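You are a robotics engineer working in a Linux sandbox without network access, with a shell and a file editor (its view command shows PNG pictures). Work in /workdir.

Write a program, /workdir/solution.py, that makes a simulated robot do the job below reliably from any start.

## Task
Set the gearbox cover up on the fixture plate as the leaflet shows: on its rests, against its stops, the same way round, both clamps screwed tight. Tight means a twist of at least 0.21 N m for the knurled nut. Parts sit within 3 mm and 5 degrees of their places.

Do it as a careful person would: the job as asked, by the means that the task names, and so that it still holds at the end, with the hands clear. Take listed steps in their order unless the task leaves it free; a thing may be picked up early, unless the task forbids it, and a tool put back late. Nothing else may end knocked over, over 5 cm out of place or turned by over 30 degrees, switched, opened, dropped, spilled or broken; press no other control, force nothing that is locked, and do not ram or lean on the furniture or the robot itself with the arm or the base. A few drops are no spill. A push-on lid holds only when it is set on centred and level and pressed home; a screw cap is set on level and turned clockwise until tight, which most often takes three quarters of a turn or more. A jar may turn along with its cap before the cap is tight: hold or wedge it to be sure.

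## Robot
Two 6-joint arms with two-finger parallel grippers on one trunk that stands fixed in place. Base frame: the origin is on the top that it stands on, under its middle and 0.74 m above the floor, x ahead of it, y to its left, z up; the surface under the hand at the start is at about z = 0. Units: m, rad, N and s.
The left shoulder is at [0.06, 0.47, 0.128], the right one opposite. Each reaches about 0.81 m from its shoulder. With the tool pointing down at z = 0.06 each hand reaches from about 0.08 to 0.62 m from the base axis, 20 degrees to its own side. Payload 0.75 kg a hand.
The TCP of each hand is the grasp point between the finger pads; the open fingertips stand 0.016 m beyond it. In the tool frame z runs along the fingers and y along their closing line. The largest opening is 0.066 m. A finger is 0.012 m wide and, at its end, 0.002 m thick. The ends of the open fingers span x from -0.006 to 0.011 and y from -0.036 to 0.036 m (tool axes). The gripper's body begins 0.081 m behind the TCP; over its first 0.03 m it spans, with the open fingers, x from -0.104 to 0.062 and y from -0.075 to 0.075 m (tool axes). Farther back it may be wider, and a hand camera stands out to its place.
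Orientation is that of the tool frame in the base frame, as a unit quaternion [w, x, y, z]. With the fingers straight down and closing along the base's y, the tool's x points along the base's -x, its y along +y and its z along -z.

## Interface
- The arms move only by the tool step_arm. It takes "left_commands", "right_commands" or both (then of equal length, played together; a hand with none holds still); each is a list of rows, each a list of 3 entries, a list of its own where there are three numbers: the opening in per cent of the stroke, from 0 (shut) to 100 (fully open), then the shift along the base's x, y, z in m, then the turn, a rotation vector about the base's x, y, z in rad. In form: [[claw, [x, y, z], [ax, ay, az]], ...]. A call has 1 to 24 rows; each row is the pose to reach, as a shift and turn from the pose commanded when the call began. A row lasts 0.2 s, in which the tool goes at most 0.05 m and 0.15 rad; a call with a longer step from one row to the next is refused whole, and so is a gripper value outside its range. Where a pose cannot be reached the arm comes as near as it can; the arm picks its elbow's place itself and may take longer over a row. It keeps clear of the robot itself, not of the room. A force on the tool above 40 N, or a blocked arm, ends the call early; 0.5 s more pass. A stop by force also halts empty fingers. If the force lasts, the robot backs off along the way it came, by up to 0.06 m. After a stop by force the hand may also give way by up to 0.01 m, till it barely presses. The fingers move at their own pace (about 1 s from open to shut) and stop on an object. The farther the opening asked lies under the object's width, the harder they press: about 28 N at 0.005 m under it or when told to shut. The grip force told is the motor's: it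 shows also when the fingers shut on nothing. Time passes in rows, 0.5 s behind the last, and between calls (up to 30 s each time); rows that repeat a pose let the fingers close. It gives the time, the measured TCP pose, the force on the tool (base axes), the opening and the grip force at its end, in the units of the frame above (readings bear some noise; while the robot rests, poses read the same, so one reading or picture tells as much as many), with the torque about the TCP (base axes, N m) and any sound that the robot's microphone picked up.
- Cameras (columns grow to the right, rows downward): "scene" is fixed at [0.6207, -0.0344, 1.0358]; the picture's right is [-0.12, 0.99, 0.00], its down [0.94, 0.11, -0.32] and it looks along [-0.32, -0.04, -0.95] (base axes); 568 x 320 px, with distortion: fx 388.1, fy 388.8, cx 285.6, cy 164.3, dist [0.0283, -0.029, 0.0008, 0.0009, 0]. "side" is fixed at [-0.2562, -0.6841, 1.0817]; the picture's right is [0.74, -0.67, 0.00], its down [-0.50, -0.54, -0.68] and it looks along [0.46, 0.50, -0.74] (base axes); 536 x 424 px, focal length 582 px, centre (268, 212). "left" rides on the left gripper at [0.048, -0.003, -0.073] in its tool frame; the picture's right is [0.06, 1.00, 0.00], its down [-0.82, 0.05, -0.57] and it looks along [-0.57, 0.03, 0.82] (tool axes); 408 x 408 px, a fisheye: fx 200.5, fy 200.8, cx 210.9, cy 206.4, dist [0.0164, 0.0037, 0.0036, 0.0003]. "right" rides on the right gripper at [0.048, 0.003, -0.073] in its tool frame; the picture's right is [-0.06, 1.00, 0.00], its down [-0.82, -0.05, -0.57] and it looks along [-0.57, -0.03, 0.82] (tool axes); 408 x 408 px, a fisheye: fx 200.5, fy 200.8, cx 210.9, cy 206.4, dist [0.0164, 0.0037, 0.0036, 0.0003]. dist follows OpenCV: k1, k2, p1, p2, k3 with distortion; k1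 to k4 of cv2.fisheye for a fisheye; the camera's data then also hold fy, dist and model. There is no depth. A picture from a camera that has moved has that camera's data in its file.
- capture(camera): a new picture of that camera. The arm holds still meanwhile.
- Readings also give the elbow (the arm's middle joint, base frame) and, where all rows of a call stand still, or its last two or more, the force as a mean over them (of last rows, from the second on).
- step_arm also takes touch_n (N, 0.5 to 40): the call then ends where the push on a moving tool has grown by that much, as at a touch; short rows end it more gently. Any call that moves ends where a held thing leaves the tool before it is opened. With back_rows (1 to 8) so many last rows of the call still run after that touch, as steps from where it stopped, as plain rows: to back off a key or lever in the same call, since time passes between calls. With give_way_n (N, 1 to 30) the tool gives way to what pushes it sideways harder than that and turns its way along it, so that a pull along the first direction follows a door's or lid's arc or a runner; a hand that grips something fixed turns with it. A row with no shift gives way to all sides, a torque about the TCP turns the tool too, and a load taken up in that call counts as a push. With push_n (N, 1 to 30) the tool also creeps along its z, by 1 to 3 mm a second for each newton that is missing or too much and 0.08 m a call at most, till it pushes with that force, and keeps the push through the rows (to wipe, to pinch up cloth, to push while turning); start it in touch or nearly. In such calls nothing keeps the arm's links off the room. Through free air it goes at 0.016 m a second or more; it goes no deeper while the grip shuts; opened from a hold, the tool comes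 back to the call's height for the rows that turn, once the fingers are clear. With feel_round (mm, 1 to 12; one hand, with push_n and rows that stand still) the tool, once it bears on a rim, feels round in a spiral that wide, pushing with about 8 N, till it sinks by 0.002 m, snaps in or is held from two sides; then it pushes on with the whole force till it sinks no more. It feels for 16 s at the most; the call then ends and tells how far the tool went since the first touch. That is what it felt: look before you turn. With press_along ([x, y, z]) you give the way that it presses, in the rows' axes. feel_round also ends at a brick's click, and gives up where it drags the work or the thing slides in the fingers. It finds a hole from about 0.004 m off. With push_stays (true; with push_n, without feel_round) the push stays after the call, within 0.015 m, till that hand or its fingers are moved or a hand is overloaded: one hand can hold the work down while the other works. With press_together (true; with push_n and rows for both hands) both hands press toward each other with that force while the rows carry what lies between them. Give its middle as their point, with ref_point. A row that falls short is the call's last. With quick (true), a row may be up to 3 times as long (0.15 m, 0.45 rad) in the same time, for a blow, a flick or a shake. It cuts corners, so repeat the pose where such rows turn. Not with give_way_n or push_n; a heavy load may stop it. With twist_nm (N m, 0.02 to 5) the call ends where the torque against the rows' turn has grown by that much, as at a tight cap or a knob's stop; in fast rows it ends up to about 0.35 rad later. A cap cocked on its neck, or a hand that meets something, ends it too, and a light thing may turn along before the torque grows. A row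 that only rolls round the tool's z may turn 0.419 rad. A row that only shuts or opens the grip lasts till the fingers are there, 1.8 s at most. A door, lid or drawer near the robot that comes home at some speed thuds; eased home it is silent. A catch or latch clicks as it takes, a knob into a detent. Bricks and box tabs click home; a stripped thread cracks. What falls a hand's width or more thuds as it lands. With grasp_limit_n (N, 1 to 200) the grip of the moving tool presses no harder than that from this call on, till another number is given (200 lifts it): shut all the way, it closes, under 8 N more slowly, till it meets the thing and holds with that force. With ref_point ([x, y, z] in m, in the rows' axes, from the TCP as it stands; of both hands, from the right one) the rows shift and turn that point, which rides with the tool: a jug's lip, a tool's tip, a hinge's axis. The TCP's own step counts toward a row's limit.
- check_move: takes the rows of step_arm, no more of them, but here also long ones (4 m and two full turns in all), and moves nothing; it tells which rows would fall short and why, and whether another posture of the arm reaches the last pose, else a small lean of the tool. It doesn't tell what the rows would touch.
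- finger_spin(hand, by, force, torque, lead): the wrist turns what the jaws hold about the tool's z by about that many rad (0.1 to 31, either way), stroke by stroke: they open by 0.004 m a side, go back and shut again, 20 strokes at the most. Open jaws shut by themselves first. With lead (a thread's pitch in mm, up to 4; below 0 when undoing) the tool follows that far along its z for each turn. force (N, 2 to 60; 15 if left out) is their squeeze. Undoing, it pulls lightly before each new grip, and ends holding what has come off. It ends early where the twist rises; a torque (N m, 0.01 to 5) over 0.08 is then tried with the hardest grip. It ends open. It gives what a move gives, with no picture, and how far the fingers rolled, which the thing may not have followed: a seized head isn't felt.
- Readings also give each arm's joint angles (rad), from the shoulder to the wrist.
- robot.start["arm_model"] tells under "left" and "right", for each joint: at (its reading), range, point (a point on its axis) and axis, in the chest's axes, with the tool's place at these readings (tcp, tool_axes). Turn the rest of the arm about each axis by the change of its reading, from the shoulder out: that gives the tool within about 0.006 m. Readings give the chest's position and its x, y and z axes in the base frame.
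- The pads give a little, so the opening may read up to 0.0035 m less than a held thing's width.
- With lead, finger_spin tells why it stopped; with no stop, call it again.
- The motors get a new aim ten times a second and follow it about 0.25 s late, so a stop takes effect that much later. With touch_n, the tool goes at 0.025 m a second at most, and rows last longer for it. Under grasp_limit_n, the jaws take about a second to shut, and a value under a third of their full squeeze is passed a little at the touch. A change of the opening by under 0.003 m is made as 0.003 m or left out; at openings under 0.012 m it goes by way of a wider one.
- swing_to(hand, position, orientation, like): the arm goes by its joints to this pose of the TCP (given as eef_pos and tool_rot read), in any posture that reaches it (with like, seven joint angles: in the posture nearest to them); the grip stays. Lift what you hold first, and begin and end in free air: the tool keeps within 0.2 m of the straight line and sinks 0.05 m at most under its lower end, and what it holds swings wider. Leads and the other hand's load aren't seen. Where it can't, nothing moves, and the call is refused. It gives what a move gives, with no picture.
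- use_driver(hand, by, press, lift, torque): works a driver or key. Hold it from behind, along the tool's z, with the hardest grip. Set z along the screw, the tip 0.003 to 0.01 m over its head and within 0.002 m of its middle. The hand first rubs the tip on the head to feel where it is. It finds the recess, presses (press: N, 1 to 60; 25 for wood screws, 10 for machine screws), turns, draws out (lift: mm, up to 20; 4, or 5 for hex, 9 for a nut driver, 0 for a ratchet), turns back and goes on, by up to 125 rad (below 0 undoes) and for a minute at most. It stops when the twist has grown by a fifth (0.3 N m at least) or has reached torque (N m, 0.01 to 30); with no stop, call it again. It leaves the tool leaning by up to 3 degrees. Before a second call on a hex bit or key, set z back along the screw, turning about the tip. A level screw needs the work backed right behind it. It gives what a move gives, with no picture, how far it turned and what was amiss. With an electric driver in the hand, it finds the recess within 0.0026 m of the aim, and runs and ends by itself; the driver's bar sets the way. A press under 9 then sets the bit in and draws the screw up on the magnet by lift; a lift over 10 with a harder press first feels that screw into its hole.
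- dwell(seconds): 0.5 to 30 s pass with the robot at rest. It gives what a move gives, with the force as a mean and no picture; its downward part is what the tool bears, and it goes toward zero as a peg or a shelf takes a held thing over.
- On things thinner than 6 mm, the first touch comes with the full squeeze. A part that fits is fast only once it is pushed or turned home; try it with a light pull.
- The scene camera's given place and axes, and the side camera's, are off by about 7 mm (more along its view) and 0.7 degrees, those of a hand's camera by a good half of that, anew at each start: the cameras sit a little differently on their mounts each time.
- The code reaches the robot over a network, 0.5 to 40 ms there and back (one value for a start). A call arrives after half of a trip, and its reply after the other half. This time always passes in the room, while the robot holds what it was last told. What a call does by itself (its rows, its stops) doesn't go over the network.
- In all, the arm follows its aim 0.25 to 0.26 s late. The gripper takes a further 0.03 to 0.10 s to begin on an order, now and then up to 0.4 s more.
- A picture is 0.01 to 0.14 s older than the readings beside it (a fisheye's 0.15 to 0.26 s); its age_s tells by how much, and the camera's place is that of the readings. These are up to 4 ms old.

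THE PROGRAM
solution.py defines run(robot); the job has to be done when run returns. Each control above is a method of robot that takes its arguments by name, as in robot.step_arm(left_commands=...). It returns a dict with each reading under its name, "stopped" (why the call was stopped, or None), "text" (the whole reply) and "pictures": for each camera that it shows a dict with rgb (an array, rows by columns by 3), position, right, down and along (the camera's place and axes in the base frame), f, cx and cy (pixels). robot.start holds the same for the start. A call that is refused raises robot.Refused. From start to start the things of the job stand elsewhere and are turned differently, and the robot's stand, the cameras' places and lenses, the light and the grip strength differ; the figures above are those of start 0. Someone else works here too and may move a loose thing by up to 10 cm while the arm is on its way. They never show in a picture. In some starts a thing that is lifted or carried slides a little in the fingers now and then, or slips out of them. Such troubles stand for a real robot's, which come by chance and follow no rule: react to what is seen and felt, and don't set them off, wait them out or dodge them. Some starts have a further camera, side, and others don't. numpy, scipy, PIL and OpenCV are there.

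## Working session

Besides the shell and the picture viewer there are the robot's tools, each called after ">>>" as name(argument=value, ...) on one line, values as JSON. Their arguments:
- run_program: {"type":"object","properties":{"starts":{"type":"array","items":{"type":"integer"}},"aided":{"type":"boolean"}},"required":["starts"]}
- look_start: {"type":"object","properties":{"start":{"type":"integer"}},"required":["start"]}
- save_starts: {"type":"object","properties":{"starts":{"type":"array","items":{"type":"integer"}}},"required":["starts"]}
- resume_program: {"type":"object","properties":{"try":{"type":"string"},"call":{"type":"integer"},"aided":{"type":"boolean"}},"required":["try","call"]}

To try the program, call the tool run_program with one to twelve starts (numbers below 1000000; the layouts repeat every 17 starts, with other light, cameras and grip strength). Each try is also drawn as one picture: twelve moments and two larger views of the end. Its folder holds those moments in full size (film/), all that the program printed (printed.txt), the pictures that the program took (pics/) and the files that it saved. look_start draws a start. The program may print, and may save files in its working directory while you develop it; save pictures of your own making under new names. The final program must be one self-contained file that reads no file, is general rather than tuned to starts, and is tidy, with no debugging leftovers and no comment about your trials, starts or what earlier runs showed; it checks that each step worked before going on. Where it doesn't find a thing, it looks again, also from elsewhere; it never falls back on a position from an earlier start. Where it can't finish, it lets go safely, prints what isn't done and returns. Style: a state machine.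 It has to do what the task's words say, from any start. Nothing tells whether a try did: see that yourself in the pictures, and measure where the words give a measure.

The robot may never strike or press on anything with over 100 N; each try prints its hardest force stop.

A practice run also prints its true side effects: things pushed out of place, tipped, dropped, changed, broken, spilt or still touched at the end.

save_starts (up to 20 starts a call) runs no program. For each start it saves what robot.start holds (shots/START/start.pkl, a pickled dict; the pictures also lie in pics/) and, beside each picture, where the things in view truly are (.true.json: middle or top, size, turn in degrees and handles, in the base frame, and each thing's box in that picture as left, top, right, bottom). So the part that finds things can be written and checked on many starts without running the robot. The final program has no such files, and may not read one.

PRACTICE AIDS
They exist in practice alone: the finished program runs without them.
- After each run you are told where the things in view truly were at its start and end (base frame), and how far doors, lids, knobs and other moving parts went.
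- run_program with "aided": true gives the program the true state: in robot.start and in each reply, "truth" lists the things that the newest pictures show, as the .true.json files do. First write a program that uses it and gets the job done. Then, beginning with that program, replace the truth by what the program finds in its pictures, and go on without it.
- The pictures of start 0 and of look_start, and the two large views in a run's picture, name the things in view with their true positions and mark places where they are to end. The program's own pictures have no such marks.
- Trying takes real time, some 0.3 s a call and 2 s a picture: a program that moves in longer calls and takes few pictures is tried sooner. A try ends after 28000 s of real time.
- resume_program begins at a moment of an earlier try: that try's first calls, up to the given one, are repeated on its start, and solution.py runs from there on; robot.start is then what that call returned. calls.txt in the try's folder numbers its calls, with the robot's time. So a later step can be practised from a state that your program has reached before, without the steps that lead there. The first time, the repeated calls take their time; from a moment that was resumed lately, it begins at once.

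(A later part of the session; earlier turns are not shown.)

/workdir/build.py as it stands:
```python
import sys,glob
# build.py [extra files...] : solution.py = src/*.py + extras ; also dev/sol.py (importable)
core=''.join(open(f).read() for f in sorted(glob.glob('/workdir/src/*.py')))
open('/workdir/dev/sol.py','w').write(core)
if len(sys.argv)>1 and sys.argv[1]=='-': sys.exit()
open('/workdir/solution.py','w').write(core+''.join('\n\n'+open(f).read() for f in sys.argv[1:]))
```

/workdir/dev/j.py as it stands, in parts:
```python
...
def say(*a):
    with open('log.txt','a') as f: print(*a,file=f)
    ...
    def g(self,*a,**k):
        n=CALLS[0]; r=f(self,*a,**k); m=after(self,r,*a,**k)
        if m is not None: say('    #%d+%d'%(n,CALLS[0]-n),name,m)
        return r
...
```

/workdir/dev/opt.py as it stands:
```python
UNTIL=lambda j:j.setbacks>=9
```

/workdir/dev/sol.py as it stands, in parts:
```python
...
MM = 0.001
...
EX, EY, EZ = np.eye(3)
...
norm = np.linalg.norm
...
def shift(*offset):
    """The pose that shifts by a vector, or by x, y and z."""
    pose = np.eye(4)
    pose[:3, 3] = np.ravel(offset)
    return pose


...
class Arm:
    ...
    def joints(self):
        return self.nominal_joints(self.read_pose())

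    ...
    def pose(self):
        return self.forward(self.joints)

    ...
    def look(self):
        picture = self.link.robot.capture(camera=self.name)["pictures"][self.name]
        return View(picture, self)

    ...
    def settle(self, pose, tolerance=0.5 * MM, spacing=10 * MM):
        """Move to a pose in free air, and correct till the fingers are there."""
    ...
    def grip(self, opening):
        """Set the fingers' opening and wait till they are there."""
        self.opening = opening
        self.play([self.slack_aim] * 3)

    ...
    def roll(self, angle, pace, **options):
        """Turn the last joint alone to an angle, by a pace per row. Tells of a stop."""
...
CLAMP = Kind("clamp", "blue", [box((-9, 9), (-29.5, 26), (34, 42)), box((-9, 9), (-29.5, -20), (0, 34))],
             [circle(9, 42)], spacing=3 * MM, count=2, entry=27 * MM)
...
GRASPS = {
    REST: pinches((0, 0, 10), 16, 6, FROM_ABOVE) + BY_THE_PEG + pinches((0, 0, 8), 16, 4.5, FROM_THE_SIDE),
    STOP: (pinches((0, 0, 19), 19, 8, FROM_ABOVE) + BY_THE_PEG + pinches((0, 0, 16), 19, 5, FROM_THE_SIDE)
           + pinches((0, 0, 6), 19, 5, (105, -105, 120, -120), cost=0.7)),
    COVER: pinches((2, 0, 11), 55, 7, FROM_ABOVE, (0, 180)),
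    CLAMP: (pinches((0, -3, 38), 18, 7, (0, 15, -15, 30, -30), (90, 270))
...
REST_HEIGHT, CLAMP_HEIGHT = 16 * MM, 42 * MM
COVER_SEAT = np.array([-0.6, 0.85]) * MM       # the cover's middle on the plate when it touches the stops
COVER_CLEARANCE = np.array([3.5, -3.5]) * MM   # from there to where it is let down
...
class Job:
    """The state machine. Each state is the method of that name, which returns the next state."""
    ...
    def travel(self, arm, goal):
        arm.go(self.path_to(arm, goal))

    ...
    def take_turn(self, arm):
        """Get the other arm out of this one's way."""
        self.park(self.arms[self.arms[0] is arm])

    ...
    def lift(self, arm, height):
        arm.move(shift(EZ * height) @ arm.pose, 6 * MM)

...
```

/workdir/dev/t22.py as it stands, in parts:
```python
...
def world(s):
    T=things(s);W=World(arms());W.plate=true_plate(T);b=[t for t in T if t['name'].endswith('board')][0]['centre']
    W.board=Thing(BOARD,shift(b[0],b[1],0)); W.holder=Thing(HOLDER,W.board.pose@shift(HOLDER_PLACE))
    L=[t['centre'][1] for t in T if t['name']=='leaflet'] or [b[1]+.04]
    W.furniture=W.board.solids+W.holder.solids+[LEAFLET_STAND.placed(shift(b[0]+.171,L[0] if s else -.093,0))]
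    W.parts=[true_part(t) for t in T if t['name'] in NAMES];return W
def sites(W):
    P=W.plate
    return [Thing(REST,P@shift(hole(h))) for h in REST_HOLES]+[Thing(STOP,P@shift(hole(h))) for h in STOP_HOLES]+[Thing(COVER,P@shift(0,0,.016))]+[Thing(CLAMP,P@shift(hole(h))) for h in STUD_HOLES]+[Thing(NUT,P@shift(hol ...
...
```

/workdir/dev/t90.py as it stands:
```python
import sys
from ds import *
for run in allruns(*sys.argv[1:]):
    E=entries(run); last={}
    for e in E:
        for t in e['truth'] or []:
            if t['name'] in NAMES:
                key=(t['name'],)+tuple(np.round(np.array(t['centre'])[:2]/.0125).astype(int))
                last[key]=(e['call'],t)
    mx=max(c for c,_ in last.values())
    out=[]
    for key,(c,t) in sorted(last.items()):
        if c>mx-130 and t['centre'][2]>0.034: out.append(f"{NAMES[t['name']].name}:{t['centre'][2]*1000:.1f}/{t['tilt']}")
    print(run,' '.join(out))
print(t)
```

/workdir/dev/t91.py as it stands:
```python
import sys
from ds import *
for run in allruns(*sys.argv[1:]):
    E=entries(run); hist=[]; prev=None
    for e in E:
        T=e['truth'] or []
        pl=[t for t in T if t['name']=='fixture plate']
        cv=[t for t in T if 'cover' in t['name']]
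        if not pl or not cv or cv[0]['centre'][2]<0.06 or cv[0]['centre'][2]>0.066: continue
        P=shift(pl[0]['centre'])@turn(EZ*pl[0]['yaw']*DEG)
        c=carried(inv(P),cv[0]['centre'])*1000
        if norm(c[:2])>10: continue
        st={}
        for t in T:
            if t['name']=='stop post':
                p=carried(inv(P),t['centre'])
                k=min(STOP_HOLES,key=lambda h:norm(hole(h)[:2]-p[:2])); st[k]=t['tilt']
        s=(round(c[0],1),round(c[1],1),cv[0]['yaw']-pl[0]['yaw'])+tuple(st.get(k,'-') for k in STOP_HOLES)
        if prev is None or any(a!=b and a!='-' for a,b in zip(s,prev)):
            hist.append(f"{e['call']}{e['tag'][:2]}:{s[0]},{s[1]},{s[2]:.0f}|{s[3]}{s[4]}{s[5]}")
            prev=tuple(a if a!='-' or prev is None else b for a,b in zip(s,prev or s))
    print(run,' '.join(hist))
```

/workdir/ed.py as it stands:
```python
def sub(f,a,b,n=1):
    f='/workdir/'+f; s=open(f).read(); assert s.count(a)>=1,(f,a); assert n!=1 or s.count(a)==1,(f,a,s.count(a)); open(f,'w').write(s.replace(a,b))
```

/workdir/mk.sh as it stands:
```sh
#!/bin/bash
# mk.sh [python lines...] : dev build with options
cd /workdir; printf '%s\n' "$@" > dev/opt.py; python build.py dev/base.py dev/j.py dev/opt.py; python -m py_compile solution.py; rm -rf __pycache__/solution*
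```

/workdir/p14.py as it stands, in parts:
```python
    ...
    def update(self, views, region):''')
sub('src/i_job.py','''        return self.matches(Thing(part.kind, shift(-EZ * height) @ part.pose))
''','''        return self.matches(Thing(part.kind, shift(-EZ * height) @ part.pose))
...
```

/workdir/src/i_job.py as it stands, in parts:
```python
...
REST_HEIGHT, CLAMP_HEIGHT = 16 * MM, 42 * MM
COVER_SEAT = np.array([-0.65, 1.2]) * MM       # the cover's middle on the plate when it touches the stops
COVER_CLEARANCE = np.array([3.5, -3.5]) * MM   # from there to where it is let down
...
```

>>> run_program(starts=[106,107,115,109,103,110,112,113], aided=true)

```text
start 106: the program ran to its end; ended at 1692 s after 862 calls; force stops 0; side effects: none; picture: runs/040_start106/film.png
truly, at the start (base frame, m): fixture plate middle [0.394, -0.042, 0.054], turned -73.0 degrees; rest button middle [0.35, 0.239, 0.025], turned -103.0 degrees; rest button middle [0.433, 0.292, 0.025], turned -87.0 degrees; rest button middle [0.308, 0.217, 0.02], turned -159.0 degrees; stop post middle [0.362, 0.138, 0.033], turned -84.0 degrees; stop post middle [0.47, 0.309, 0.033], turned -139.0 degrees; stop post middle [0.525, 0.246, 0.033], turned -96.0 degrees; cast gearbox cover middle [0.472, 0.19, 0.025], turned 93.0 degrees; heel clamp middle [0.43, -0.23, 0.041], turned -90.0 degrees; heel clamp middle [0.43, -0.31, 0.041], turned -90.0 degrees; knurled nut middle [0.322, -0.23, 0.02], turned -90.0 degrees; knurled nut middle [0.351, -0.317, 0.02], turned 147.0 degrees; measuring fixture kit board middle [0.372, -0.04, 0.012], turned -90.0 degrees; clamp holder middle [0.432, -0.27, 0.036], turned -90.0 degrees; red banana plug middle [0.252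, 0.345, 0.006], turned -90.0 degrees; red test lead middle [0.406, 0.365, 0.003]
truly, at the end (base frame, m): fixture plate middle [0.394, -0.042, 0.054], turned -73.0 degrees; rest button middle [0.397, -0.094, 0.037], turned 46.0 degrees; rest button middle [0.406, -0.038, 0.037], turned -84.0 degrees; stop post middle [0.445, -0.079, 0.045], turned -25.0 degrees; stop post middle [0.415, 0.017, 0.045], turned 162.0 degrees; stop post middle [0.384, 0.034, 0.045], turned -94.0 degrees; cast gearbox cover middle [0.394, -0.041, 0.063], turned -73.0 degrees; heel clamp middle [0.342, -0.005, 0.055], turned -74.0 degrees; heel clamp middle [0.371, -0.102, 0.055], turned -73.0 degrees; knurled nut middle [0.373, -0.101, 0.083], turned -125.0 degrees; knurled nut middle [0.344, -0.005, 0.083], turned 134.0 degrees; red banana plug middle [0.252, 0.345, 0.006], turned -90.0 degrees; red banana plug middle [0.252, 0.385, 0.006], turned -90.0 degrees; black banana plug middle [0.252, -0.425, 0.006], turned -90.0 degrees; yellow banana plug middle [0.252, 0.43, 0.006], turned -90.0 degrees; black banana plug middle [0.252, -0.465, 0.006], turned -90.0 degrees

start 107: the program ran to its end; ended at 1746 s after 822 calls; force stops 0; side effects: none; picture: runs/040_start107/film.png
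truly, at the start (base frame, m): fixture plate middle [0.374, -0.04, 0.054], turned -14.0 degrees; rest button middle [0.412, 0.211, 0.025], turned -161.0 degrees; rest button middle [0.359, 0.187, 0.025], turned -78.0 degrees; rest button middle [0.327, 0.245, 0.026], turned -90.0 degrees; stop post middle [0.363, 0.121, 0.021], turned -112.0 degrees; stop post middle [0.456, 0.301, 0.033], turned 75.0 degrees; stop post middle [0.402, 0.295, 0.033], turned -37.0 degrees; cast gearbox cover middle [0.472, 0.19, 0.025], turned 93.0 degrees; heel clamp middle [0.43, -0.23, 0.041], turned -90.0 degrees; heel clamp middle [0.43, -0.31, 0.041], turned -90.0 degrees; knurled nut middle [0.509, -0.349, 0.02], turned 139.0 degrees; knurled nut middle [0.349, -0.342, 0.02], turned -107.0 degrees; measuring fixture kit board middle [0.372, -0.04, 0.012], turned -90.0 degrees; red banana plug middle [0.252, 0.345, 0.006], turned -90.0 degrees; clamp holder middle [0.432, -0.27, 0.036], turned -90.0 degrees; red banana plug middle [0.252, 0.385, 0.006], turned -90.0 degrees
truly, at the end (base frame, m): fixture plate middle [0.374, -0.04, 0.054], turned -14.0 degrees; rest button middle [0.377, -0.028, 0.037], turned -109.0 degrees; rest button middle [0.323, -0.041, 0.037], turned -151.0 degrees; rest button middle [0.42, -0.064, 0.037], turned -104.0 degrees; stop post middle [0.431, -0.015, 0.045], turned 123.0 degrees; stop post middle [0.334, 0.008, 0.045], turned 90.0 degrees; stop post middle [0.304, -0.011, 0.045], turned -69.0 degrees; cast gearbox cover middle [0.374, -0.04, 0.063], turned -13.0 degrees; heel clamp middle [0.316, -0.067, 0.055], turned -14.0 degrees; heel clamp middle [0.413, -0.09, 0.055], turned -14.0 degrees; knurled nut middle [0.414, -0.089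, 0.083], turned 170.0 degrees; knurled nut middle [0.317, -0.065, 0.083], turned -99.0 degrees; red banana plug middle [0.252, 0.345, 0.006], turned -90.0 degrees; red banana plug middle [0.252, 0.385, 0.006], turned -90.0 degrees; black banana plug middle [0.252, -0.425, 0.006], turned -90.0 degrees; yellow banana plug middle [0.252, 0.43, 0.006], turned -90.0 degrees
PUT: the left arm was stopped: stopped in row 7 (left hand): the held thing left the tool; the commanded pose is now the measured one

start 115: the program ran to its end; ended at 1580 s after 800 calls; force stops 0; side effects: none; picture: runs/040_start115/film.png
truly, at the start (base frame, m): fixture plate middle [0.29, -0.103, 0.054], turned -173.0 degrees; rest button middle [0.324, 0.178, 0.025], turned 45.0 degrees; rest button middle [0.296, 0.232, 0.025], turned 97.0 degrees; rest button middle [0.277, 0.195, 0.026], turned -90.0 degrees; stop post middle [0.437, 0.019, 0.033], turned 168.0 degrees; stop post middle [0.26, 0.182, 0.021], turned 22.0 degrees; stop post middle [0.349, 0.218, 0.033], turned 75.0 degrees; cast gearbox cover middle [0.422, 0.14, 0.025], turned 93.0 degrees; heel clamp middle [0.38, -0.28, 0.041], turned -90.0 degrees; heel clamp middle [0.38, -0.36, 0.041], turned -90.0 degrees; knurled nut middle [0.272, -0.28, 0.02], turned -90.0 degrees; knurled nut middle [0.463, -0.335, 0.02], turned -157.0 degrees; measuring fixture kit board middle [0.322, -0.09, 0.012], turned -90.0 degrees; clamp holder middle [0.382, -0.32, 0.036], turned -90.0 degrees; red test lead middle [0.356, 0.315, 0.003]; red banana plug middle [0.202, 0.295, 0.006], turned -90.0 degrees
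truly, at the end (base frame, m): fixture plate middle [0.29, -0.103, 0.054], turned -173.0 degrees; rest button middle [0.239, -0.097, 0.037], turned -1.0 degrees; rest button middle [0.338, -0.084, 0.037], turned 82.0 degrees; rest button middle [0.292, -0.115, 0.037], turned 166.0 degrees; stop post middle [0.367, -0.106, 0.045], turned -159.0 degrees; stop post middle [0.245, -0.147, 0.045], turned 139.0 degrees; stop post middle [0.345, -0.134, 0.045], turned -12.0 degrees; cast gearbox cover middle [0.291, -0.103, 0.063], turned -173.0 degrees; heel clamp middle [0.235, -0.07, 0.055], turned -172.0 degrees; heel clamp middle [0.335, -0.057, 0.055], turned -172.0 degrees; knurled nut middle [0.236, -0.072, 0.083], turned -169.0 degrees; knurled nut middle [0.335, -0.06, 0.083], turned -80.0 degrees; yellow banana plug middle [0.202, 0.38, 0.006], turned -90.0 degrees; red banana plug middle [0.202, 0.335, 0.006], turned -90.0 degrees; yellow banana plug middle [0.202, 0.42, 0.006], turned -90.0 degrees; red banana plug middle [0.202, 0.295, 0.006], turned -90.0 degrees

start 109: the program ran to its end; ended at 1532 s after 775 calls; force stops 0; side effects: none; picture: runs/040_start109/film.png
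truly, at the start (base frame, m): fixture plate middle [0.336, -0.098, 0.054], turned -2.0 degrees; rest button middle [0.304, 0.18, 0.025], turned 178.0 degrees; rest button middle [0.277, 0.14, 0.026], turned -90.0 degrees; rest button middle [0.37, 0.235, 0.025], turned 48.0 degrees; stop post middle [0.334, 0.022, 0.033], turned 61.0 degrees; stop post middle [0.41, 0.252, 0.033], turned 25.0 degrees; stop post middle [0.309, 0.213, 0.033], turned 105.0 degrees; cast gearbox cover middle [0.422, 0.14, 0.025], turned 93.0 degrees; heel clamp middle [0.38, -0.28, 0.041], turned -90.0 degrees; heel clamp middle [0.38, -0.36, 0.041], turned -90.0 degrees; knurled nut middle [0.381, -0.425, 0.02], turned 8.0 degrees; knurled nut middle [0.466, -0.351, 0.02], turned 97.0 degrees; measuring fixture kit board middle [0.322, -0.09, 0.012], turned -90.0 degrees; red test lead middle [0.356, 0.315, 0.003]; red banana plug middle [0.202, 0.295, 0.006], turned -90.0 degrees; clamp holder middle [0.382, -0.32, 0.036], turned -90.0 degrees
truly, at the end (base frame, m): fixture plate middle [0.336, -0.098, 0.054], turned -2.0 degrees; rest button middle [0.385, -0.113, 0.037], turned 13.0 degrees; rest button middle [0.337, -0.086, 0.037], turned -150.0 degrees; rest button middle [0.285, -0.109, 0.037], turned -47.0 degrees; stop post middle [0.261, -0.084, 0.045], turned 59.0 degrees; stop post middle [0.387, -0.062, 0.045], turned -51.0 degrees; stop post middle [0.287, -0.059, 0.045], turned 32.0 degrees; cast gearbox cover middle [0.335, -0.098, 0.063], turned -2.0 degrees; heel clamp middle [0.284, -0.137, 0.055], turned -3.0 degrees; heel clamp middle [0.385, -0.139, 0.055], turned -1.0 degrees; knurled nut middle [0.285, -0.134, 0.083], turned 3.0 degrees; knurled nut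 middle [0.385, -0.138, 0.083], turned 87.0 degrees; yellow banana plug middle [0.202, 0.38, 0.006], turned -90.0 degrees; red banana plug middle [0.202, 0.335, 0.006], turned -90.0 degrees; yellow banana plug middle [0.202, 0.42, 0.006], turned -90.0 degrees; red banana plug middle [0.202, 0.295, 0.006], turned -90.0 degrees
PICK: the right arm was stopped: stopped in row 6 (right hand): the held thing left the tool; the commanded pose is now the measured one

start 103: the program ran to its end; ended at 1652 s after 813 calls; force stops 0; side effects: none; picture: runs/040_start103/film.png
truly, at the start (base frame, m): fixture plate middle [0.342, -0.04, 0.054], turned -90.0 degrees; rest button middle [0.378, 0.213, 0.02], turned -22.0 degrees; rest button middle [0.327, 0.19, 0.026], turned -90.0 degrees; rest button middle [0.327, 0.16, 0.025], turned -76.0 degrees; stop post middle [0.457, -0.033, 0.033], turned 34.0 degrees; stop post middle [0.342, 0.233, 0.033], turned 41.0 degrees; stop post middle [0.404, 0.307, 0.033], turned 70.0 degrees; cast gearbox cover middle [0.472, 0.19, 0.025], turned 93.0 degrees; heel clamp middle [0.43, -0.23, 0.041], turned -90.0 degrees; heel clamp middle [0.43, -0.31, 0.041], turned -90.0 degrees; knurled nut middle [0.322, -0.32, 0.02], turned -11.0 degrees; knurled nut middle [0.392, -0.379, 0.02], turned -27.0 degrees; measuring fixture kit board middle [0.372, -0.04, 0.012], turned -90.0 degrees; clamp holder middle [0.432, -0.27, 0.036], turned -90.0 degrees; red banana plug middle [0.252, 0.345, 0.006], turned -90.0 degrees; red banana plug middle [0.252, 0.385, 0.006], turned -90.0 degrees
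truly, at the end (base frame, m): fixture plate middle [0.342, -0.04, 0.054], turned -90.0 degrees; rest button middle [0.354, -0.04, 0.037], turned 114.0 degrees; rest button middle [0.329, 0.01, 0.037], turned 135.0 degrees; rest button middle [0.329, -0.09, 0.037], turned 149.0 degrees; stop post middle [0.38, 0.01, 0.045], turned 79.0 degrees; stop post middle [0.354, 0.035, 0.045], turned 20.0 degrees; stop post middle [0.38, -0.09, 0.045], turned 162.0 degrees; cast gearbox cover middle [0.342, -0.039, 0.063], turned -90.0 degrees; heel clamp middle [0.303, 0.01, 0.055], turned -90.0 degrees; heel clamp middle [0.302, -0.089, 0.055], turned -89.0 degrees; knurled nut middle [0.304, -0.09, 0.083], turned -38.0 degrees; knurled nut middle [0.304, 0.01, 0.083], turned -91.0 degrees; red banana plug middle [0.252, 0.345, 0.006], turned -90.0 degrees; red banana plug middle [0.252, 0.385, 0.006], turned -90.0 degrees; black banana plug middle [0.252, -0.425, 0.006], turned -90.0 degrees; yellow banana plug middle [0.252, 0.43, 0.006], turned -90.0 degrees
PICK: the right arm was stopped: stopped in row 6 (right hand): the held thing left the tool; the commanded pose is now the measured one

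start 110: the program ran to its end; ended at 1511 s after 797 calls; force stops 0; side effects: none; picture: runs/040_start110/film.png
truly, at the start (base frame, m): fixture plate middle [0.342, -0.04, 0.054], turned -90.0 degrees; rest button middle [0.37, 0.185, 0.025], turned -76.0 degrees; rest button middle [0.343, 0.233, 0.025], turned -68.0 degrees; rest button middle [0.459, 0.299, 0.025], turned -159.0 degrees; stop post middle [0.479, 0.077, 0.033], turned -36.0 degrees; stop post middle [0.398, 0.28, 0.033], turned 103.0 degrees; stop post middle [0.333, 0.17, 0.033], turned 23.0 degrees; cast gearbox cover middle [0.472, 0.19, 0.025], turned 93.0 degrees; heel clamp middle [0.43, -0.23, 0.041], turned -90.0 degrees; heel clamp middle [0.43, -0.31, 0.041], turned -90.0 degrees; knurled nut middle [0.351, -0.264, 0.02], turned 149.0 degrees; knurled nut middle [0.406, -0.4, 0.012], turned -65.0 degrees; red test lead middle [0.406, 0.365, 0.003]; red banana plug middle [0.252, 0.345, 0.006], turned -90.0 degrees; measuring fixture kit board middle [0.372, -0.04, 0.012], turned -90.0 degrees; red banana plug middle [0.252, 0.385, 0.006], turned -90.0 degrees
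truly, at the end (base frame, m): fixture plate middle [0.342, -0.04, 0.054], turned -90.0 degrees; rest button middle [0.329, 0.01, 0.037], turned -14.0 degrees; rest button middle [0.329, -0.09, 0.037], turned 165.0 degrees; rest button middle [0.355, -0.04, 0.037], turned 174.0 degrees; stop post middle [0.38, -0.09, 0.045], turned 37.0 degrees; stop post middle [0.354, 0.035, 0.045], turned 75.0 degrees; stop post middle [0.38, 0.01, 0.045], turned 20.0 degrees; cast gearbox cover middle [0.343, -0.039, 0.063], turned -90.0 degrees; heel clamp middle [0.303, -0.09, 0.055], turned -90.0 degrees; heel clamp middle [0.302, 0.009, 0.055], turned -90.0 degrees; knurled nut middle [0.305, 0.01, 0.083], turned 120.0 degrees; knurled nut middle [0.305, -0.09, 0.083], turned -56.0 degrees; red banana plug middle [0.252, 0.345, 0.006], turned -90.0 degrees; red banana plug middle [0.252, 0.385, 0.006], turned -90.0 degrees; black banana plug middle [0.252, -0.425, 0.006], turned -90.0 degrees; yellow banana plug middle [0.252, 0.43, 0.006], turned -90.0 degrees

start 112: the program ran to its end; ended at 1618 s after 776 calls; force stops 0; side effects: none; picture: runs/040_start112/film.png
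truly, at the start (base frame, m): fixture plate middle [0.342, -0.09, 0.054], turned -90.0 degrees; rest button middle [0.405, 0.207, 0.025], turned -116.0 degrees; rest button middle [0.363, 0.162, 0.025], turned -72.0 degrees; rest button middle [0.384, 0.269, 0.013], turned 164.0 degrees; stop post middle [0.497, -0.076, 0.033], turned 44.0 degrees; stop post middle [0.322, 0.216, 0.033], turned -121.0 degrees; stop post middle [0.484, 0.245, 0.033], turned 143.0 degrees; cast gearbox cover middle [0.472, 0.14, 0.025], turned 93.0 degrees; heel clamp middle [0.43, -0.28, 0.041], turned -90.0 degrees; heel clamp middle [0.43, -0.36, 0.041], turned -90.0 degrees; knurled nut middle [0.45, -0.449, 0.013], turned 121.0 degrees; knurled nut middle [0.363, -0.455, 0.013], turned -5.0 degrees; measuring fixture kit board middle [0.372, -0.09, 0.012], turned -90.0 degrees; clamp holder middle [0.432, -0.32, 0.036], turned -90.0 degrees; red banana plug middle [0.252, 0.295, 0.006], turned -90.0 degrees; red test lead middle [0.406, 0.315, 0.003]
truly, at the end (base frame, m): fixture plate middle [0.342, -0.09, 0.054], turned -90.0 degrees; rest button middle [0.33, -0.14, 0.037], turned 153.0 degrees; rest button middle [0.329, -0.041, 0.037], turned 18.0 degrees; rest button middle [0.355, -0.09, 0.037], turned -179.0 degrees; stop post middle [0.38, -0.041, 0.045], turned 88.0 degrees; stop post middle [0.354, -0.015, 0.045], turned -76.0 degrees; stop post middle [0.38, -0.141, 0.045], turned 79.0 degrees; cast gearbox cover middle [0.343, -0.09, 0.063], turned -90.0 degrees; heel clamp middle [0.303, -0.04, 0.055], turned -90.0 degrees; heel clamp middle [0.303, -0.14, 0.055], turned -90.0 degrees; knurled nut middle [0.305, -0.04, 0.083], turned -141.0 degrees; knurled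 nut middle [0.305, -0.14, 0.083], turned 2.0 degrees; yellow banana plug middle [0.252, 0.38, 0.006], turned -90.0 degrees; red banana plug middle [0.252, 0.335, 0.006], turned -90.0 degrees; yellow banana plug middle [0.252, 0.42, 0.006], turned -90.0 degrees; red banana plug middle [0.252, 0.295, 0.006], turned -90.0 degrees

start 113: the program ran to its end; ended at 1482 s after 721 calls; force stops 0; side effects: none; picture: runs/040_start113/film.png
truly, at the start (base frame, m): fixture plate middle [0.292, -0.09, 0.054], turned -90.0 degrees; rest button middle [0.291, 0.231, 0.025], turned 27.0 degrees; rest button middle [0.308, 0.157, 0.025], turned 111.0 degrees; rest button middle [0.375, 0.313, 0.013], turned -177.0 degrees; stop post middle [0.283, -0.239, 0.033], turned 31.0 degrees; stop post middle [0.409, 0.248, 0.033], turned 97.0 degrees; stop post middle [0.317, 0.195, 0.033], turned 3.0 degrees; cast gearbox cover middle [0.422, 0.14, 0.025], turned 93.0 degrees; heel clamp middle [0.38, -0.28, 0.041], turned -90.0 degrees; heel clamp middle [0.38, -0.36, 0.041], turned -90.0 degrees; knurled nut middle [0.297, -0.39, 0.02], turned -30.0 degrees; knurled nut middle [0.401, -0.414, 0.02], turned -93.0 degrees; measuring fixture kit board middle [0.322, -0.09, 0.012], turned -90.0 degrees; clamp holder middle [0.382, -0.32, 0.036], turned -90.0 degrees; red test lead middle [0.356, 0.315, 0.003]; red banana plug middle [0.202, 0.295, 0.006], turned -90.0 degrees
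truly, at the end (base frame, m): fixture plate middle [0.292, -0.09, 0.054], turned -90.0 degrees; rest button middle [0.28, -0.14, 0.037], turned -51.0 degrees; rest button middle [0.279, -0.041, 0.037], turned -11.0 degrees; rest button middle [0.305, -0.09, 0.037], turned -36.0 degrees; stop post middle [0.304, -0.015, 0.045], turned 45.0 degrees; stop post middle [0.33, -0.041, 0.045], turned 66.0 degrees; stop post middle [0.33, -0.14, 0.045], turned -42.0 degrees; cast gearbox cover middle [0.292, -0.09, 0.063], turned -90.0 degrees; heel clamp middle [0.253, -0.14, 0.055], turned -89.0 degrees; heel clamp middle [0.253, -0.04, 0.055], turned -90.0 degrees; knurled nut middle [0.254, -0.14, 0.083], turned -35.0 degrees; knurled nut middle [0.254, -0.04, 0.083], turned -86.0 degrees; yellow banana plug middle [0.202, 0.38, 0.006], turned -90.0 degrees; red banana plug middle [0.202, 0.335, 0.006], turned -90.0 degrees; yellow banana plug middle [0.202, 0.42, 0.006], turned -90.0 degrees; red banana plug middle [0.202, 0.295, 0.006], turned -90.0 degrees
```

```bash
cd /workdir/dev; python t90.py 040 | cut -c1-200 | head -8; python t91.py 040 | cut -c1-220; for r in ../runs/040_*; do echo $r $(grep -c "^#.* ALIGN" $r/log.txt) $(grep COVER $r/log.txt | tail -1); done
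```

```text
040_start103 cover:63.0/0 clamp:55.0/0 clamp:55.0/0 nut:83.0/0 nut:83.0/0 rest:37.0/0 rest:37.0/0 rest:37.0/0 stop:45.0/0 stop:45.0/0 stop:45.0/0
040_start106 cover:63.0/0 clamp:55.0/0 clamp:55.0/0 nut:83.0/0 nut:83.0/0 rest:37.0/0 rest:37.0/0 rest:37.0/0 stop:45.0/0 stop:45.0/0 stop:45.0/0
040_start107 cover:63.0/0 clamp:55.0/1 clamp:55.0/0 nut:83.0/0 nut:83.0/0 rest:37.0/0 rest:37.0/0 rest:37.0/0 stop:45.0/0 stop:45.0/0 stop:45.0/0
040_start109 cover:63.0/0 clamp:55.0/1 clamp:55.0/0 nut:83.0/0 nut:83.0/0 rest:37.0/0 rest:37.0/0 rest:37.0/0 stop:45.0/1 stop:45.0/0 stop:45.0/0
040_start110 cover:63.0/0 clamp:55.0/0 clamp:55.0/0 nut:83.0/0 nut:83.0/0 rest:37.0/0 rest:37.0/0 rest:37.0/0 stop:45.0/2 stop:45.0/0 stop:45.0/0
040_start112 cover:63.0/0 clamp:55.0/0 clamp:55.0/0 nut:37.0/0 nut:83.0/0 nut:83.0/0 rest:37.0/0 rest:37.0/0 rest:37.0/0 stop:45.0/0 stop:45.0/0 stop:45.0/0
040_start113 cover:63.0/0 clamp:55.0/1 clamp:55.0/0 nut:83.0/0 nut:83.0/0 rest:37.0/0 rest:37.0/0 rest:37.0/0 stop:45.0/0 stop:45.0/0 stop:45.0/0
040_start115 cover:63.0/0 clamp:55.0/0 clamp:55.0/0 nut:83.0/0 nut:83.0/0 rest:37.0/0 rest:37.0/0 rest:37.0/0 stop:45.0/0 stop:45.0/0 stop:45.0/0
040_start103 428CH:-1.0,0.0,0|000 453AL:0.0,1.0,0|000 544PU:-1.0,1.0,0|000 810TI:-1.0,0.0,0|000
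040_start106 408CH:-0.7,1.2,0|200 594TI:-0.7,1.2,0|100 619TI:-1.0,0.3,0|100 698TI:-1.0,0.3,0|000
040_start107 525CH:0.0,0.0,1|000 558PU:-0.2,1.0,1|000 597CH:-0.2,1.0,1|001 620PU:-0.2,1.0,1|000 705TI:0.0,0.0,1|000 731PU:0.0,0.0,0|000 818TI:0.0,0.0,1|000
040_start109 418CH:-1.0,1.0,0|100 518CH:-1.0,1.0,0|000 772TI:-1.0,-0.0,0|100
040_start110 438CH:-1.0,2.0,0|231 639TI:-1.0,1.0,-1|130 702PU:-1.0,1.0,0|130 793TI:-1.0,1.0,0|200
040_start112 452CH:-1.0,1.0,0|000 483CH:-1.0,1.0,0|010 509PU:-1.0,1.0,0|000 772TI:0.0,1.0,0|000
040_start113 411CH:-1.0,0.0,0|100 432AL:-1.0,1.0,0|011 466CH:-1.0,1.0,0|010 493PU:-1.0,1.0,0|011 523PU:-1.0,1.0,0|010 596TI:-1.0,1.0,0|000 718TI:0.0,0.0,0|000
040_start115 500CH:-0.9,1.1,0|022 555PU:-0.9,1.1,0|012 563PU:-0.9,1.1,0|011 679TI:-0.9,1.1,0|000 712CH:-1.0,0.1,0|000
../runs/040_start103 2 COVER on plate [-0.8, 0.5, 16.0, 0.2, -0.3, 0.3] TRUE [0.0, 1.0] z63 yaw 0 tilt 0 stops 000
../runs/040_start106 1 COVER on plate [-0.8, 0.6, 16.4, -0.0, -0.0, 0.1] TRUE [-0.7, 1.2] z63 yaw 0 tilt 0 stops 200
../runs/040_start107 1 COVER on plate [0.0, 0.5, 15.8, -0.0, -0.1, 0.2] TRUE [0.0, 0.0] z63 yaw 1 tilt 0 stops 000
../runs/040_start109 1 COVER on plate [-1.0, 0.7, 16.5, -0.1, -0.2, -0.1] TRUE [-1.0, 1.0] z63 yaw 0 tilt 0 stops 100
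../runs/040_start110 1 COVER on plate [-1.1, 1.0, 15.9, 0.0, 0.2, -0.4] TRUE [-1.0, 2.0] z63 yaw 0 tilt 0 stops 231
../runs/040_start112 1 COVER on plate [-1.1, 0.8, 16.1, 0.0, -0.0, 0.1] TRUE [-1.0, 1.0] z63 yaw 0 tilt 0 stops 000
../runs/040_start113 2 COVER on plate [-0.6, 0.7, 16.4, -0.0, -0.1, 0.0] TRUE [-1.0, 1.0] z63 yaw 0 tilt 0 stops 011
../runs/040_start115 1 COVER on plate [-1.0, 1.3, 16.0, 0.0, 0.1, 0.1] TRUE [-0.9, 1.1] z63 yaw 0 tilt 0 stops 022
```

```bash
cd /workdir && python - <<'E'
from ed import sub
sub('src/i_job.py','''np.array([-0.6, 0.85]) * MM ''','''np.array([-0.65, 1.2]) * MM ''')
E
grep -n "COVER_SEAT =" src/i_job.py; for s in 107 109 103; do echo "== $s"; grep -E "^#" runs/040_start$s/log.txt | grep -B2 -A7 SETBACK | cut -c1-150; done; echo == 63;  grep -E "^#" runs/034_start63/log.txt | grep -B1 -A5 SETBACK | cut -c1-150
```

```text
6:COVER_SEAT = np.array([-0.65, 1.2]) * MM       # the cover's middle on the plate when it touches the stops
== 107
#419 PICK 0s cpu t=955 
#431 CARRY 11s cpu t=955 cover <- cover(473,188,20 t0 s0.79) L16>L16 site 2.0
#431 PUT SETBACK 0s cpu t=969 
#432 RECOVER 0s cpu t=983 
#438 SURVEY 29s cpu t=1064 cover(454,203,21 t0 s0.78) clamp(431,-229,59 t0 s0.78) clamp(432,-308,59 t0 s0.71) nut(513,-348,23 t32 s0.49) nut(351,-341,
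#480 CHOOSE 13s cpu t=1064 cover <- cover(454,203,21 t0 s0.78) L16>L16 site 2.2
#480 INSPECT 21s cpu t=1118 cover <- cover(454,203,20 t0 s0.79) L16>L16 site 2.2 err[3.3, -0.7, -0.1] t0/0
#489 PICK 0s cpu t=1153 
#498 CARRY 11s cpu t=1153 cover <- cover(454,203,20 t0 s0.79) L16>L16 site 2.0
#498 PUT 1s cpu t=1202 
== 109
#420 CHOOSE 1s cpu t=838 clamp at B3 <- clamp(382,-355,59 t0 s0.78) R0>R0 site 0.3
#420 INSPECT 18s cpu t=855 clamp at B3 <- clamp(382,-355,58 t0 s0.80) R0>R0 site 0.3 err[-1.6, 0.3, 0.6] t0/0
#427 PICK SETBACK 0s cpu t=884 
#435 RECOVER 0s cpu t=898 
#440 SURVEY 25s cpu t=972 clamp(381,-275,59 t0 s0.80) clamp(384,-356,59 t0 s0.49) nut(386,-421,24 t33 s0.50) nut(468,-345,22 t0 s0.40)
#480 CHOOSE 1s cpu t=972 clamp at B3 <- clamp(381,-275,59 t0 s0.80) R0>R0 site 0.4
#480 INSPECT 16s cpu t=1007 clamp at B3 <- clamp(381,-275,58 t0 s0.81) R0>R0 site 0.3 err[-0.9, 0.1, 0.3] t0/0
#486 PICK 0s cpu t=1038 
#498 CARRY 0s cpu t=1038 clamp at B3 <- clamp(381,-275,58 t0 s0.81) R0>R0 site 0.3
#498 PUT 2s cpu t=1063 
== 103
#455 CHOOSE 1s cpu t=960 clamp at B3 <- clamp(434,-305,58 t0 s0.82) R0>R0 site 0.6
#455 INSPECT 7s cpu t=985 clamp at B3 <- clamp(434,-306,57 t0 s0.82) R0>R0 site 0.7 err[-0.7, -0.1, -0.5] t0/0
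#464 PICK SETBACK 0s cpu t=1004 
#474 RECOVER 0s cpu t=1010 
#478 SURVEY 21s cpu t=1102 clamp(434,-225,58 t0 s0.86) clamp(435,-306,58 t0 s0.78) nut(324,-317,24 t29 s0.53) nut(396,-376,23 t27 s0.53)
#522 CHOOSE 1s cpu t=1102 clamp at B3 <- clamp(434,-225,58 t0 s0.86) R0>R0 site 0.6
#522 INSPECT 12s cpu t=1132 clamp at B3 <- clamp(433,-226,57 t0 s0.85) R0>R0 site 0.7 err[-0.8, -0.1, -0.3] t0/0
#528 PICK 0s cpu t=1154 
#537 CARRY 0s cpu t=1154 clamp at B3 <- clamp(433,-226,57 t0 s0.85) R0>R0 site 0.5
#537 PUT 2s cpu t=1170 
== 63
#639 INSPECT 3s cpu t=1387 nut at B7 <- nut(496,-407,22 t0 s0.75) R0>R0 site 0.0 err[-0.1, 1.1, -0.5] t0/0
#645 PICK SETBACK 0s cpu t=1404 
#656 RECOVER 0s cpu t=1411 
#660 SURVEY 10s cpu t=1482 nut(496,-408,23 t29 s0.57)
#700 CHOOSE 0s cpu t=1482 nut at B7 <- nut(496,-408,23 t29 s0.57) R0>R0 site 0.5
#700 INSPECT 3s cpu t=1502 nut at B7 <- nut(495,-407,21 t0 s0.75) R0>R0 site 0.0 err[0.0, 1.4, -0.7] t0/0
#707 PICK 0s cpu t=1517 
```

```bash
cd /workdir && grep -E "^#" runs/040_start113/log.txt | grep -E "CHOOSE.*nut" | head -2 | cut -c1-120; cat > /tmp/turn.py <<'E'
_ch=Job.choose
def _choose(s):
    if not getattr(s,'turned',False):
        s.turned=True
        site=s.world.sites[7]; arm=min(s.arms,key=lambda a:norm(a.shoulder-site.middle)); s.take_turn(arm)
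        tool=min((site.pose@g.pose for g in GRASPS[CLAMP][:10] if g.slant<0.01),key=arm.strain)
        arm.opening=34*MM; s.travel(arm,shift(EZ*45*MM)@tool); arm.settle(shift(EZ*22*MM)@tool,1.2*MM); arm.settle(tool,0.8*MM); arm.grip(0.0)
        arm.roll(arm.joints[5]+TURN,0.05); arm.grip(34*MM); s.lift(arm,45*MM); arm.look()
        say('TURNED',[(t['centre'],t['yaw']) for t in TRUTH if t['name']=='heel clamp'])
    return _ch(s)
Job.choose=_choose
E
c=$(grep -E "^#.*CHOOSE.*nut" runs/040_start113/log.txt | head -1 | sed 's/^#\([0-9]*\).*/\1/'); echo $c; ./mk.sh "UNTIL=lambda j:j.world.sites[9].done or j.setbacks>=3" "RESUME='040_start113/cp_0${c}_CHOOSE.pkl'" "TURN=0.28" "$(cat /tmp/turn.py)"
```

```text
#498 CHOOSE 1s cpu t=1080 nut at B3 <- nut(408,-411,21 t0 s0.62) R0>R0 site 0.0
#528 CHOOSE 0s cpu t=1139 nut at B3 <- nut(260,-38,93 t0 s0.81) R0>R0 site 0.0
498
```

>>> resume_program(try="040_start113", call=498, aided=true)

```text
start 113: the program ran to its end; ended at 1344 s after 141 calls; force stops 0; side effects: none; picture: runs/041_start113/film.png
truly, at the start (base frame, m): fixture plate middle [0.292, -0.09, 0.054], turned -90.0 degrees; rest button middle [0.291, 0.231, 0.025], turned 27.0 degrees; rest button middle [0.308, 0.157, 0.025], turned 111.0 degrees; rest button middle [0.375, 0.313, 0.013], turned -177.0 degrees; stop post middle [0.283, -0.239, 0.033], turned 31.0 degrees; stop post middle [0.409, 0.248, 0.033], turned 97.0 degrees; stop post middle [0.317, 0.195, 0.033], turned 3.0 degrees; cast gearbox cover middle [0.422, 0.14, 0.025], turned 93.0 degrees; heel clamp middle [0.38, -0.28, 0.041], turned -90.0 degrees; heel clamp middle [0.38, -0.36, 0.041], turned -90.0 degrees; knurled nut middle [0.297, -0.39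, 0.02], turned -30.0 degrees; knurled nut middle [0.401, -0.414, 0.02], turned -93.0 degrees; measuring fixture kit board middle [0.322, -0.09, 0.012], turned -90.0 degrees; clamp holder middle [0.382, -0.32, 0.036], turned -90.0 degrees; red test lead middle [0.356, 0.315, 0.003]; red banana plug middle [0.202, 0.295, 0.006], turned -90.0 degrees
truly, at the end (base frame, m): fixture plate middle [0.292, -0.09, 0.054], turned -90.0 degrees; rest button middle [0.28, -0.14, 0.037], turned -51.0 degrees; rest button middle [0.28, -0.04, 0.037], turned -11.0 degrees; rest button middle [0.305, -0.09, 0.037], turned -37.0 degrees; stop post middle [0.305, -0.015, 0.045], turned 45.0 degrees; stop post middle [0.33, -0.04, 0.045], turned 66.0 degrees; stop post middle [0.33, -0.14, 0.045], turned -42.0 degrees; cast gearbox cover middle [0.293, -0.089, 0.063], turned -90.0 degrees; heel clamp middle [0.253, -0.139, 0.055], turned -89.0 degrees; heel clamp middle [0.254, -0.04, 0.055], turned -89.0 degrees; knurled nut middle [0.297, -0.39, 0.02], turned -30.0 degrees; knurled nut middle [0.255, -0.04, 0.083], turned -83.0 degrees; measuring fixture kit board middle [0.322, -0.09, 0.012], turned -90.0 degrees; yellow banana plug middle [0.202, 0.38, 0.006], turned -90.0 degrees; red banana plug middle [0.202, 0.335, 0.006], turned -90.0 degrees; yellow banana plug middle [0.202, 0.42, 0.006], turned -90.0 degrees
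```

```bash
cd /workdir; grep -E "^#|TURNED|in place|draw_up" runs/041_start113/log.txt | cut -c1-150
```

```text
TURNED [([0.253, -0.139, 0.055], -89.0), ([0.253, -0.04, 0.055], -106.0)]
#498 CHOOSE 1s cpu t=1091 nut at B3 <- nut(408,-411,21 t0 s0.62) R0>R0 site 0.0
#506 INSPECT 8s cpu t=1112 nut at B3 <- nut(408,-410,21 t0 s0.78) R0>R0 site 0.0 err[-0.4, 1.2, -1.1] t0/0
#514 PICK 0s cpu t=1130 
#522 CARRY 0s cpu t=1130 nut at B3 <- nut(408,-410,21 t0 s0.78) R0>R0 site 0.0
#522 PUT 1s cpu t=1146 
#532 CHECK 0s cpu t=1148 
#534 CHOOSE 0s cpu t=1148 nut at B3 <- nut(260,-38,93 t0 s0.83) R0>R0 site 0.0
    #593 draw_up 0.35 q6 -2.41 w26.0 grip 26
    #600 in place True 0.74 [-0.2, -0.2, 0.3] tilt 1.0 
    #600 in place False 0.56 [0.3, -0.1, -0.0] tilt 0.1 yaw -15.5
#534 TIGHTEN 1s cpu t=1277 
#600 STRAIGHTEN 0s cpu t=1304 
    #632 draw_up 0.35 q6 -2.49 w25.0 grip 26
    #639 in place True 0.75 [-0.1, -0.2, 0.3] tilt 0.9 
    #639 in place True 0.49 [0.4, 0.1, -0.0] tilt 0.1 yaw 0.9
#616 TIGHTEN 1s cpu t=1344 
```

```bash
cd /workdir && cat src/c_view.py && sed -n 173,245p src/h_plan.py && python build.py && python -m py_compile solution.py && rm -rf __pycache__/solution* && awk 'length>120 {print FILENAME": "FNR": "length}' solution.py; grep -n -i -E "truth|open\(|debug|trial|start [0-9]|pickle|import " solution.py
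```

```text
# ----------------------------------------------------------------------------------------------
# Pictures
# ----------------------------------------------------------------------------------------------

def picture_pose(picture):
    return axes_pose(picture["right"], picture["down"], picture["along"], picture["position"])


def sample(image, pixels):
    """Bilinear samples of an image at an array of pixel positions; 0 outside it."""
    flat = pixels.reshape(-1, pixels.shape[-2], 2).astype(np.float32)
    return cv2.remap(image, flat, None, cv2.INTER_LINEAR).reshape(pixels.shape[:-1] + image.shape[2:])


def grid(x_range, y_range, spacing, height=0.0):
    x, y = np.meshgrid(np.arange(*x_range, spacing), np.arange(*y_range, spacing))
    return np.stack([x, y, np.full_like(x, height)], -1)


class View:
    """A picture of a hand's fisheye camera, and where it was taken from."""

    def __init__(self, picture, arm):
        self.rgb, self.cast = picture["rgb"], arm.cast.copy()
        rgb = self.rgb.astype(np.float32)
        self.gray = rgb.mean(2)
        self.focal = np.array([picture["f"], picture["fy"]])
        self.centre = np.array([picture["cx"], picture["cy"]])
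        self.warp = np.r_[picture["dist"][::-1], 1.0]
        self.joints = arm.joints
        self.tool = arm.forward(self.joints)
        self.pose = self.tool @ arm.mount
        self.free = self.unhidden(arm.width + (1.5 if arm.opening else 6) * MM)
        self.tone = np.dstack([self.gray, rgb[..., [0, 2]] - rgb[..., 1:2]])
        self.level = cv2.GaussianBlur(self.gray, (0, 0), 4) + 25

    @property
    def tint(self):
        """The logarithms of red and of blue over green, less the camera's cast."""
        logs = np.log(self.rgb.astype(np.float32) + 12)
        return logs[..., [0, 2]] - logs[..., 1:2] - self.cast

    @cached_property
    def edges(self):
        """The structure tensor of brightness and colour: its entries xx, xy and yy."""
        soft = cv2.GaussianBlur(self.tone, (0, 0), 0.6)
        across, down = (cv2.Scharr(soft, cv2.CV_32F, dx, 1 - dx) / (32 * self.level[..., None]) for dx in (1, 0))
        return np.dstack([(across * across).sum(2), (across * down).sum(2), (down * down).sum(2)])

    @cached_property
    def colours(self):
        """For each material, how much each pixel looks like it, from 0 to 255."""
        def ramp(values, none, full):
            return np.clip((values - none) / (full - none), 0, 1)

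        red, blue = np.moveaxis(self.tint, -1, 0)
        lit = ramp(self.gray, 25, 45)
        maps = {"red": ramp(red, 0.35, 0.65),
                "brass": ramp(blue, -0.28, -0.5) * ramp(blue, -1.1, -0.85) * ramp(np.abs(red - 0.2), 0.35, 0.2) * lit,
                "grey": ramp(np.hypot(red, blue), 0.2, 0.07) * lit,
                "steel": ramp(np.hypot(red, blue), 0.3, 0.12) * ramp(self.gray, 75, 110),
                "blue": ramp(red, -0.15, -0.33) * ramp(blue, 0.05, 0.2),
                "wood": ramp(blue, -0.05, -0.13) * ramp(red, 0.35, 0.25) * lit}
        return {name: np.rint(255 * share).astype(np.uint8) for name, share in maps.items()}

    def colour(self, name, pixels):
        """How much some pixels look like a material, from 0 to 1."""
        return sample(self.colours[name], pixels) / np.float32(255)

    def unhidden(self, opening):
        """1 where the picture shows the room rather than the hand itself or the lens's rim."""
        free = np.zeros(self.gray.shape, np.uint8)
        cv2.circle(free, tuple(self.centre.astype(int).tolist()), 222, 1, -1)
        free[round(self.centre[1] + 0.9 * self.focal[1]):] = 0
        free[:2] = free[-2:] = free[:, :2] = free[:, -2:] = 0
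        for side in (1, -1):
            sections = finger_sections(opening, side, np.linspace(16.5, -76, 16) * MM)
            corners = self.project(carried(self.tool, sections))
            for pair in zip(corners, corners[1:]):
                cv2.fillConvexPoly(free, cv2.convexHull(np.vstack(pair).round().astype(np.int32)), 0)
        return free.astype(np.float32)

    def pixels(self, local):
        """Pixel positions of points in the camera's frame."""
        across = np.hypot(local[..., 0], local[..., 1]) + 1e-12
        angle = np.minimum(np.arctan2(across, local[..., 2]), 1.7)
        scale = angle * np.polyval(self.warp, angle * angle) / across
        return local[..., :2] * scale[..., None] * self.focal + self.centre

    def project(self, points):
        return self.pixels((points - self.pose[:3, 3]) @ self.pose[:3, :3])

    def local_rays(self, pixels):
        plane = (np.asarray(pixels, float) - self.centre) / self.focal
        angle = radius = norm(plane, axis=-1, keepdims=True) + 1e-12
        for _ in range(5):
            angle = radius / np.polyval(self.warp, angle * angle)
        return np.concatenate([plane * np.sin(angle) / radius, np.cos(angle)], -1)

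    def rays(self, pixels):
        return self.local_rays(pixels) @ self.pose[:3, :3].T

    def ground(self, pixels, height):
        """Where the rays through some pixels meet a level plane."""
        rays = self.rays(pixels)
        return self.pose[:3, 3] + rays * (self.pose[2, 3] - height) / np.maximum(-rays[..., 2:], 1e-3)

    def shows(self, points):
        return sample(self.free, self.project(np.atleast_2d(points))) > 0.99


    def roomy_spot(self, arm, grasp, tips, site):
        """A tool pose that rests a hand's load on a near and roomy spot of the board, if possible so that
        there is a way from there to its site."""
        attitude = arm.pose if angle_between(arm.pose[:3, 2], -EZ) < STEEPEST_TILT else DOWN
        standing = [solid for solid in self.solids if solid.pose[2, 3] > BOARD_TOP]
        options = []
        for spot, yaw in itertools.product(self.world.board_spots(), range(0, 360, 45)):
            pose = turn(EZ * yaw * DEG) @ attitude
            pose[:3, 3] = spot - EZ * (tips @ pose[2, :3]).min()
            room = hand_gap(standing, pose, tips) if arm.strain(pose) < 1 else 0.0
            if room > 3 * MM:
                within = (BOARD.solids[0].half - np.abs(carried(inv(self.world.board.pose), spot)))[:2].min()
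                options.append((arm.strain(pose) + 6 * norm(spot - self.part.middle)
                                - 100 * min(room, 20 * MM) - 30 * min(within, 70 * MM), pose))
        if not options:
            raise Setback(f"there is no room for the {self.kind.name} on the board")
        poses = [pose for _, pose in sorted(options, key=lambda option: option[0])]
        return next((pose for pose in poses[:12]
                     if self.best_way(self.stances(Thing(self.kind, pose @ inv(grasp.pose))), site, True)), poses[0])

    def slides(self):
        """Shifts along which the part meets nothing, first those after which it can be taken and has room."""
        skin = carried(self.part.pose, self.kind.skin)
        walls = [solid for solid in self.solids if solid.skin(1.0)[:, 2].max() > skin[:, 2].min() + 4 * MM]
        least = min(MM, gap(walls, skin) - MM)
        slides = [turn(EZ * angle * DEG)[:3, 0] * length * MM for angle in range(0, 360, 15) for length in (12, 30)]
        free = [slide for slide in slides if all(gap(walls, skin + step) > least for step in SHARES * slide)]
        return sorted(free, key=lambda slide: (not self.stances(Thing(self.kind, shift(slide) @ self.part.pose)),
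                                               -gap(walls, skin + slide)))

    def push(self):
        """An arm, the pose of its shut fingers next to the part, and the steps from there that move the part.
        They push it from the side; where there is no room for that, they rub over its top."""
        part, tips = self.part, finger_points(0.0)
        height = min(carried(part.pose, self.kind.skin)[:, 2].max() - 3.5 * MM, part.middle[2] + 7 * MM)
        tools = [shift(*part.middle[:2], height) @ lowered(*np.array([yaw, *lean]) * DEG) @ shift(-TIP)
                 for lean in ((0, 0), (20, 0), (-20, 0), (0, 20), (0, -20)) for yaw in range(0, 360, 30)]
        for rubbing, slide, tool in itertools.product((False, True), self.slides(), tools):
            while gap(part.solids, carried(tool, tips)) < 2 * MM:
                tool = shift((EZ if rubbing else -unit(slide)) * MM) @ tool
            arm = min(self.world.arms, key=lambda arm: arm.strain(tool))
            if arm.strain(tool) < 1 and all(hand_gap(self.solids, shift(step) @ tool, tips) > 1.5 * MM
                                            for step in np.vstack([SHARES * slide, SHARES * EZ * 30 * MM])):
                return arm, tool, SHARES * slide - rubbing * 10 * MM * EZ
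        raise Setback(f"no hand gets at the {self.kind.name} as it lies")

    def meeting(self, giver, give, taker, take):
        """The poses of the two hands for a handover."""
        angles = np.arange(-90, 91, 30) * DEG
        turns = [lowered(yaw * DEG, pitch, roll) for yaw in range(0, 360, 30) for pitch in angles for roll in angles]
        options = []
        for place, orientation in itertools.product(MEETING_PLACES, turns):
            here = shift(place) @ orientation
            effort = giver.strain(here) + 5 * place[2]
            for there in (here @ pairing for pairing in pairings(self.kind, give, take) if effort < 3):
                comfort = sum(0.03 * (arm.inverse(pose)[[3, 5]] ** 2).sum()
                              for arm, pose in ((giver, here), (taker, there)))
                options.append((effort + taker.strain(there) + comfort, here, there))
        for effort, here, there in sorted(options, key=lambda option: option[0]):
            if effort < 6 and all(arm.strain(pose @ BACK_OFF) < 1.5 and self.apart(arm, pose)
                                  and hand_gap(self.solids, pose, finger_points(STROKE)) > 20 * MM
                                  for arm, pose in ((giver, here), (taker, there))):
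                return here, there
        raise Setback("the hands find no way to meet")

    @staticmethod
    def apart(arm, pose):
        """Whether an arm's wrist stays on its own side."""
        return arm.side * (pose[1, 3] - pose[1, 2] * HAND_LENGTH) > 0.04


9:import itertools
10:import math
11:from collections import Counter
12:from dataclasses import dataclass, field
13:from enum import Enum, auto
14:from functools import cache, cached_property
16:import cv2
17:import numpy as np
18:from scipy.optimize import least_squares
19:from scipy.spatial import cKDTree
599:            trial = pose @ twist(change)
600:            return np.r_[((view.project(carried(trial, points)) - pixels) * weights).ravel(),
601:                         untwist(inv(start) @ trial) / slack]
```

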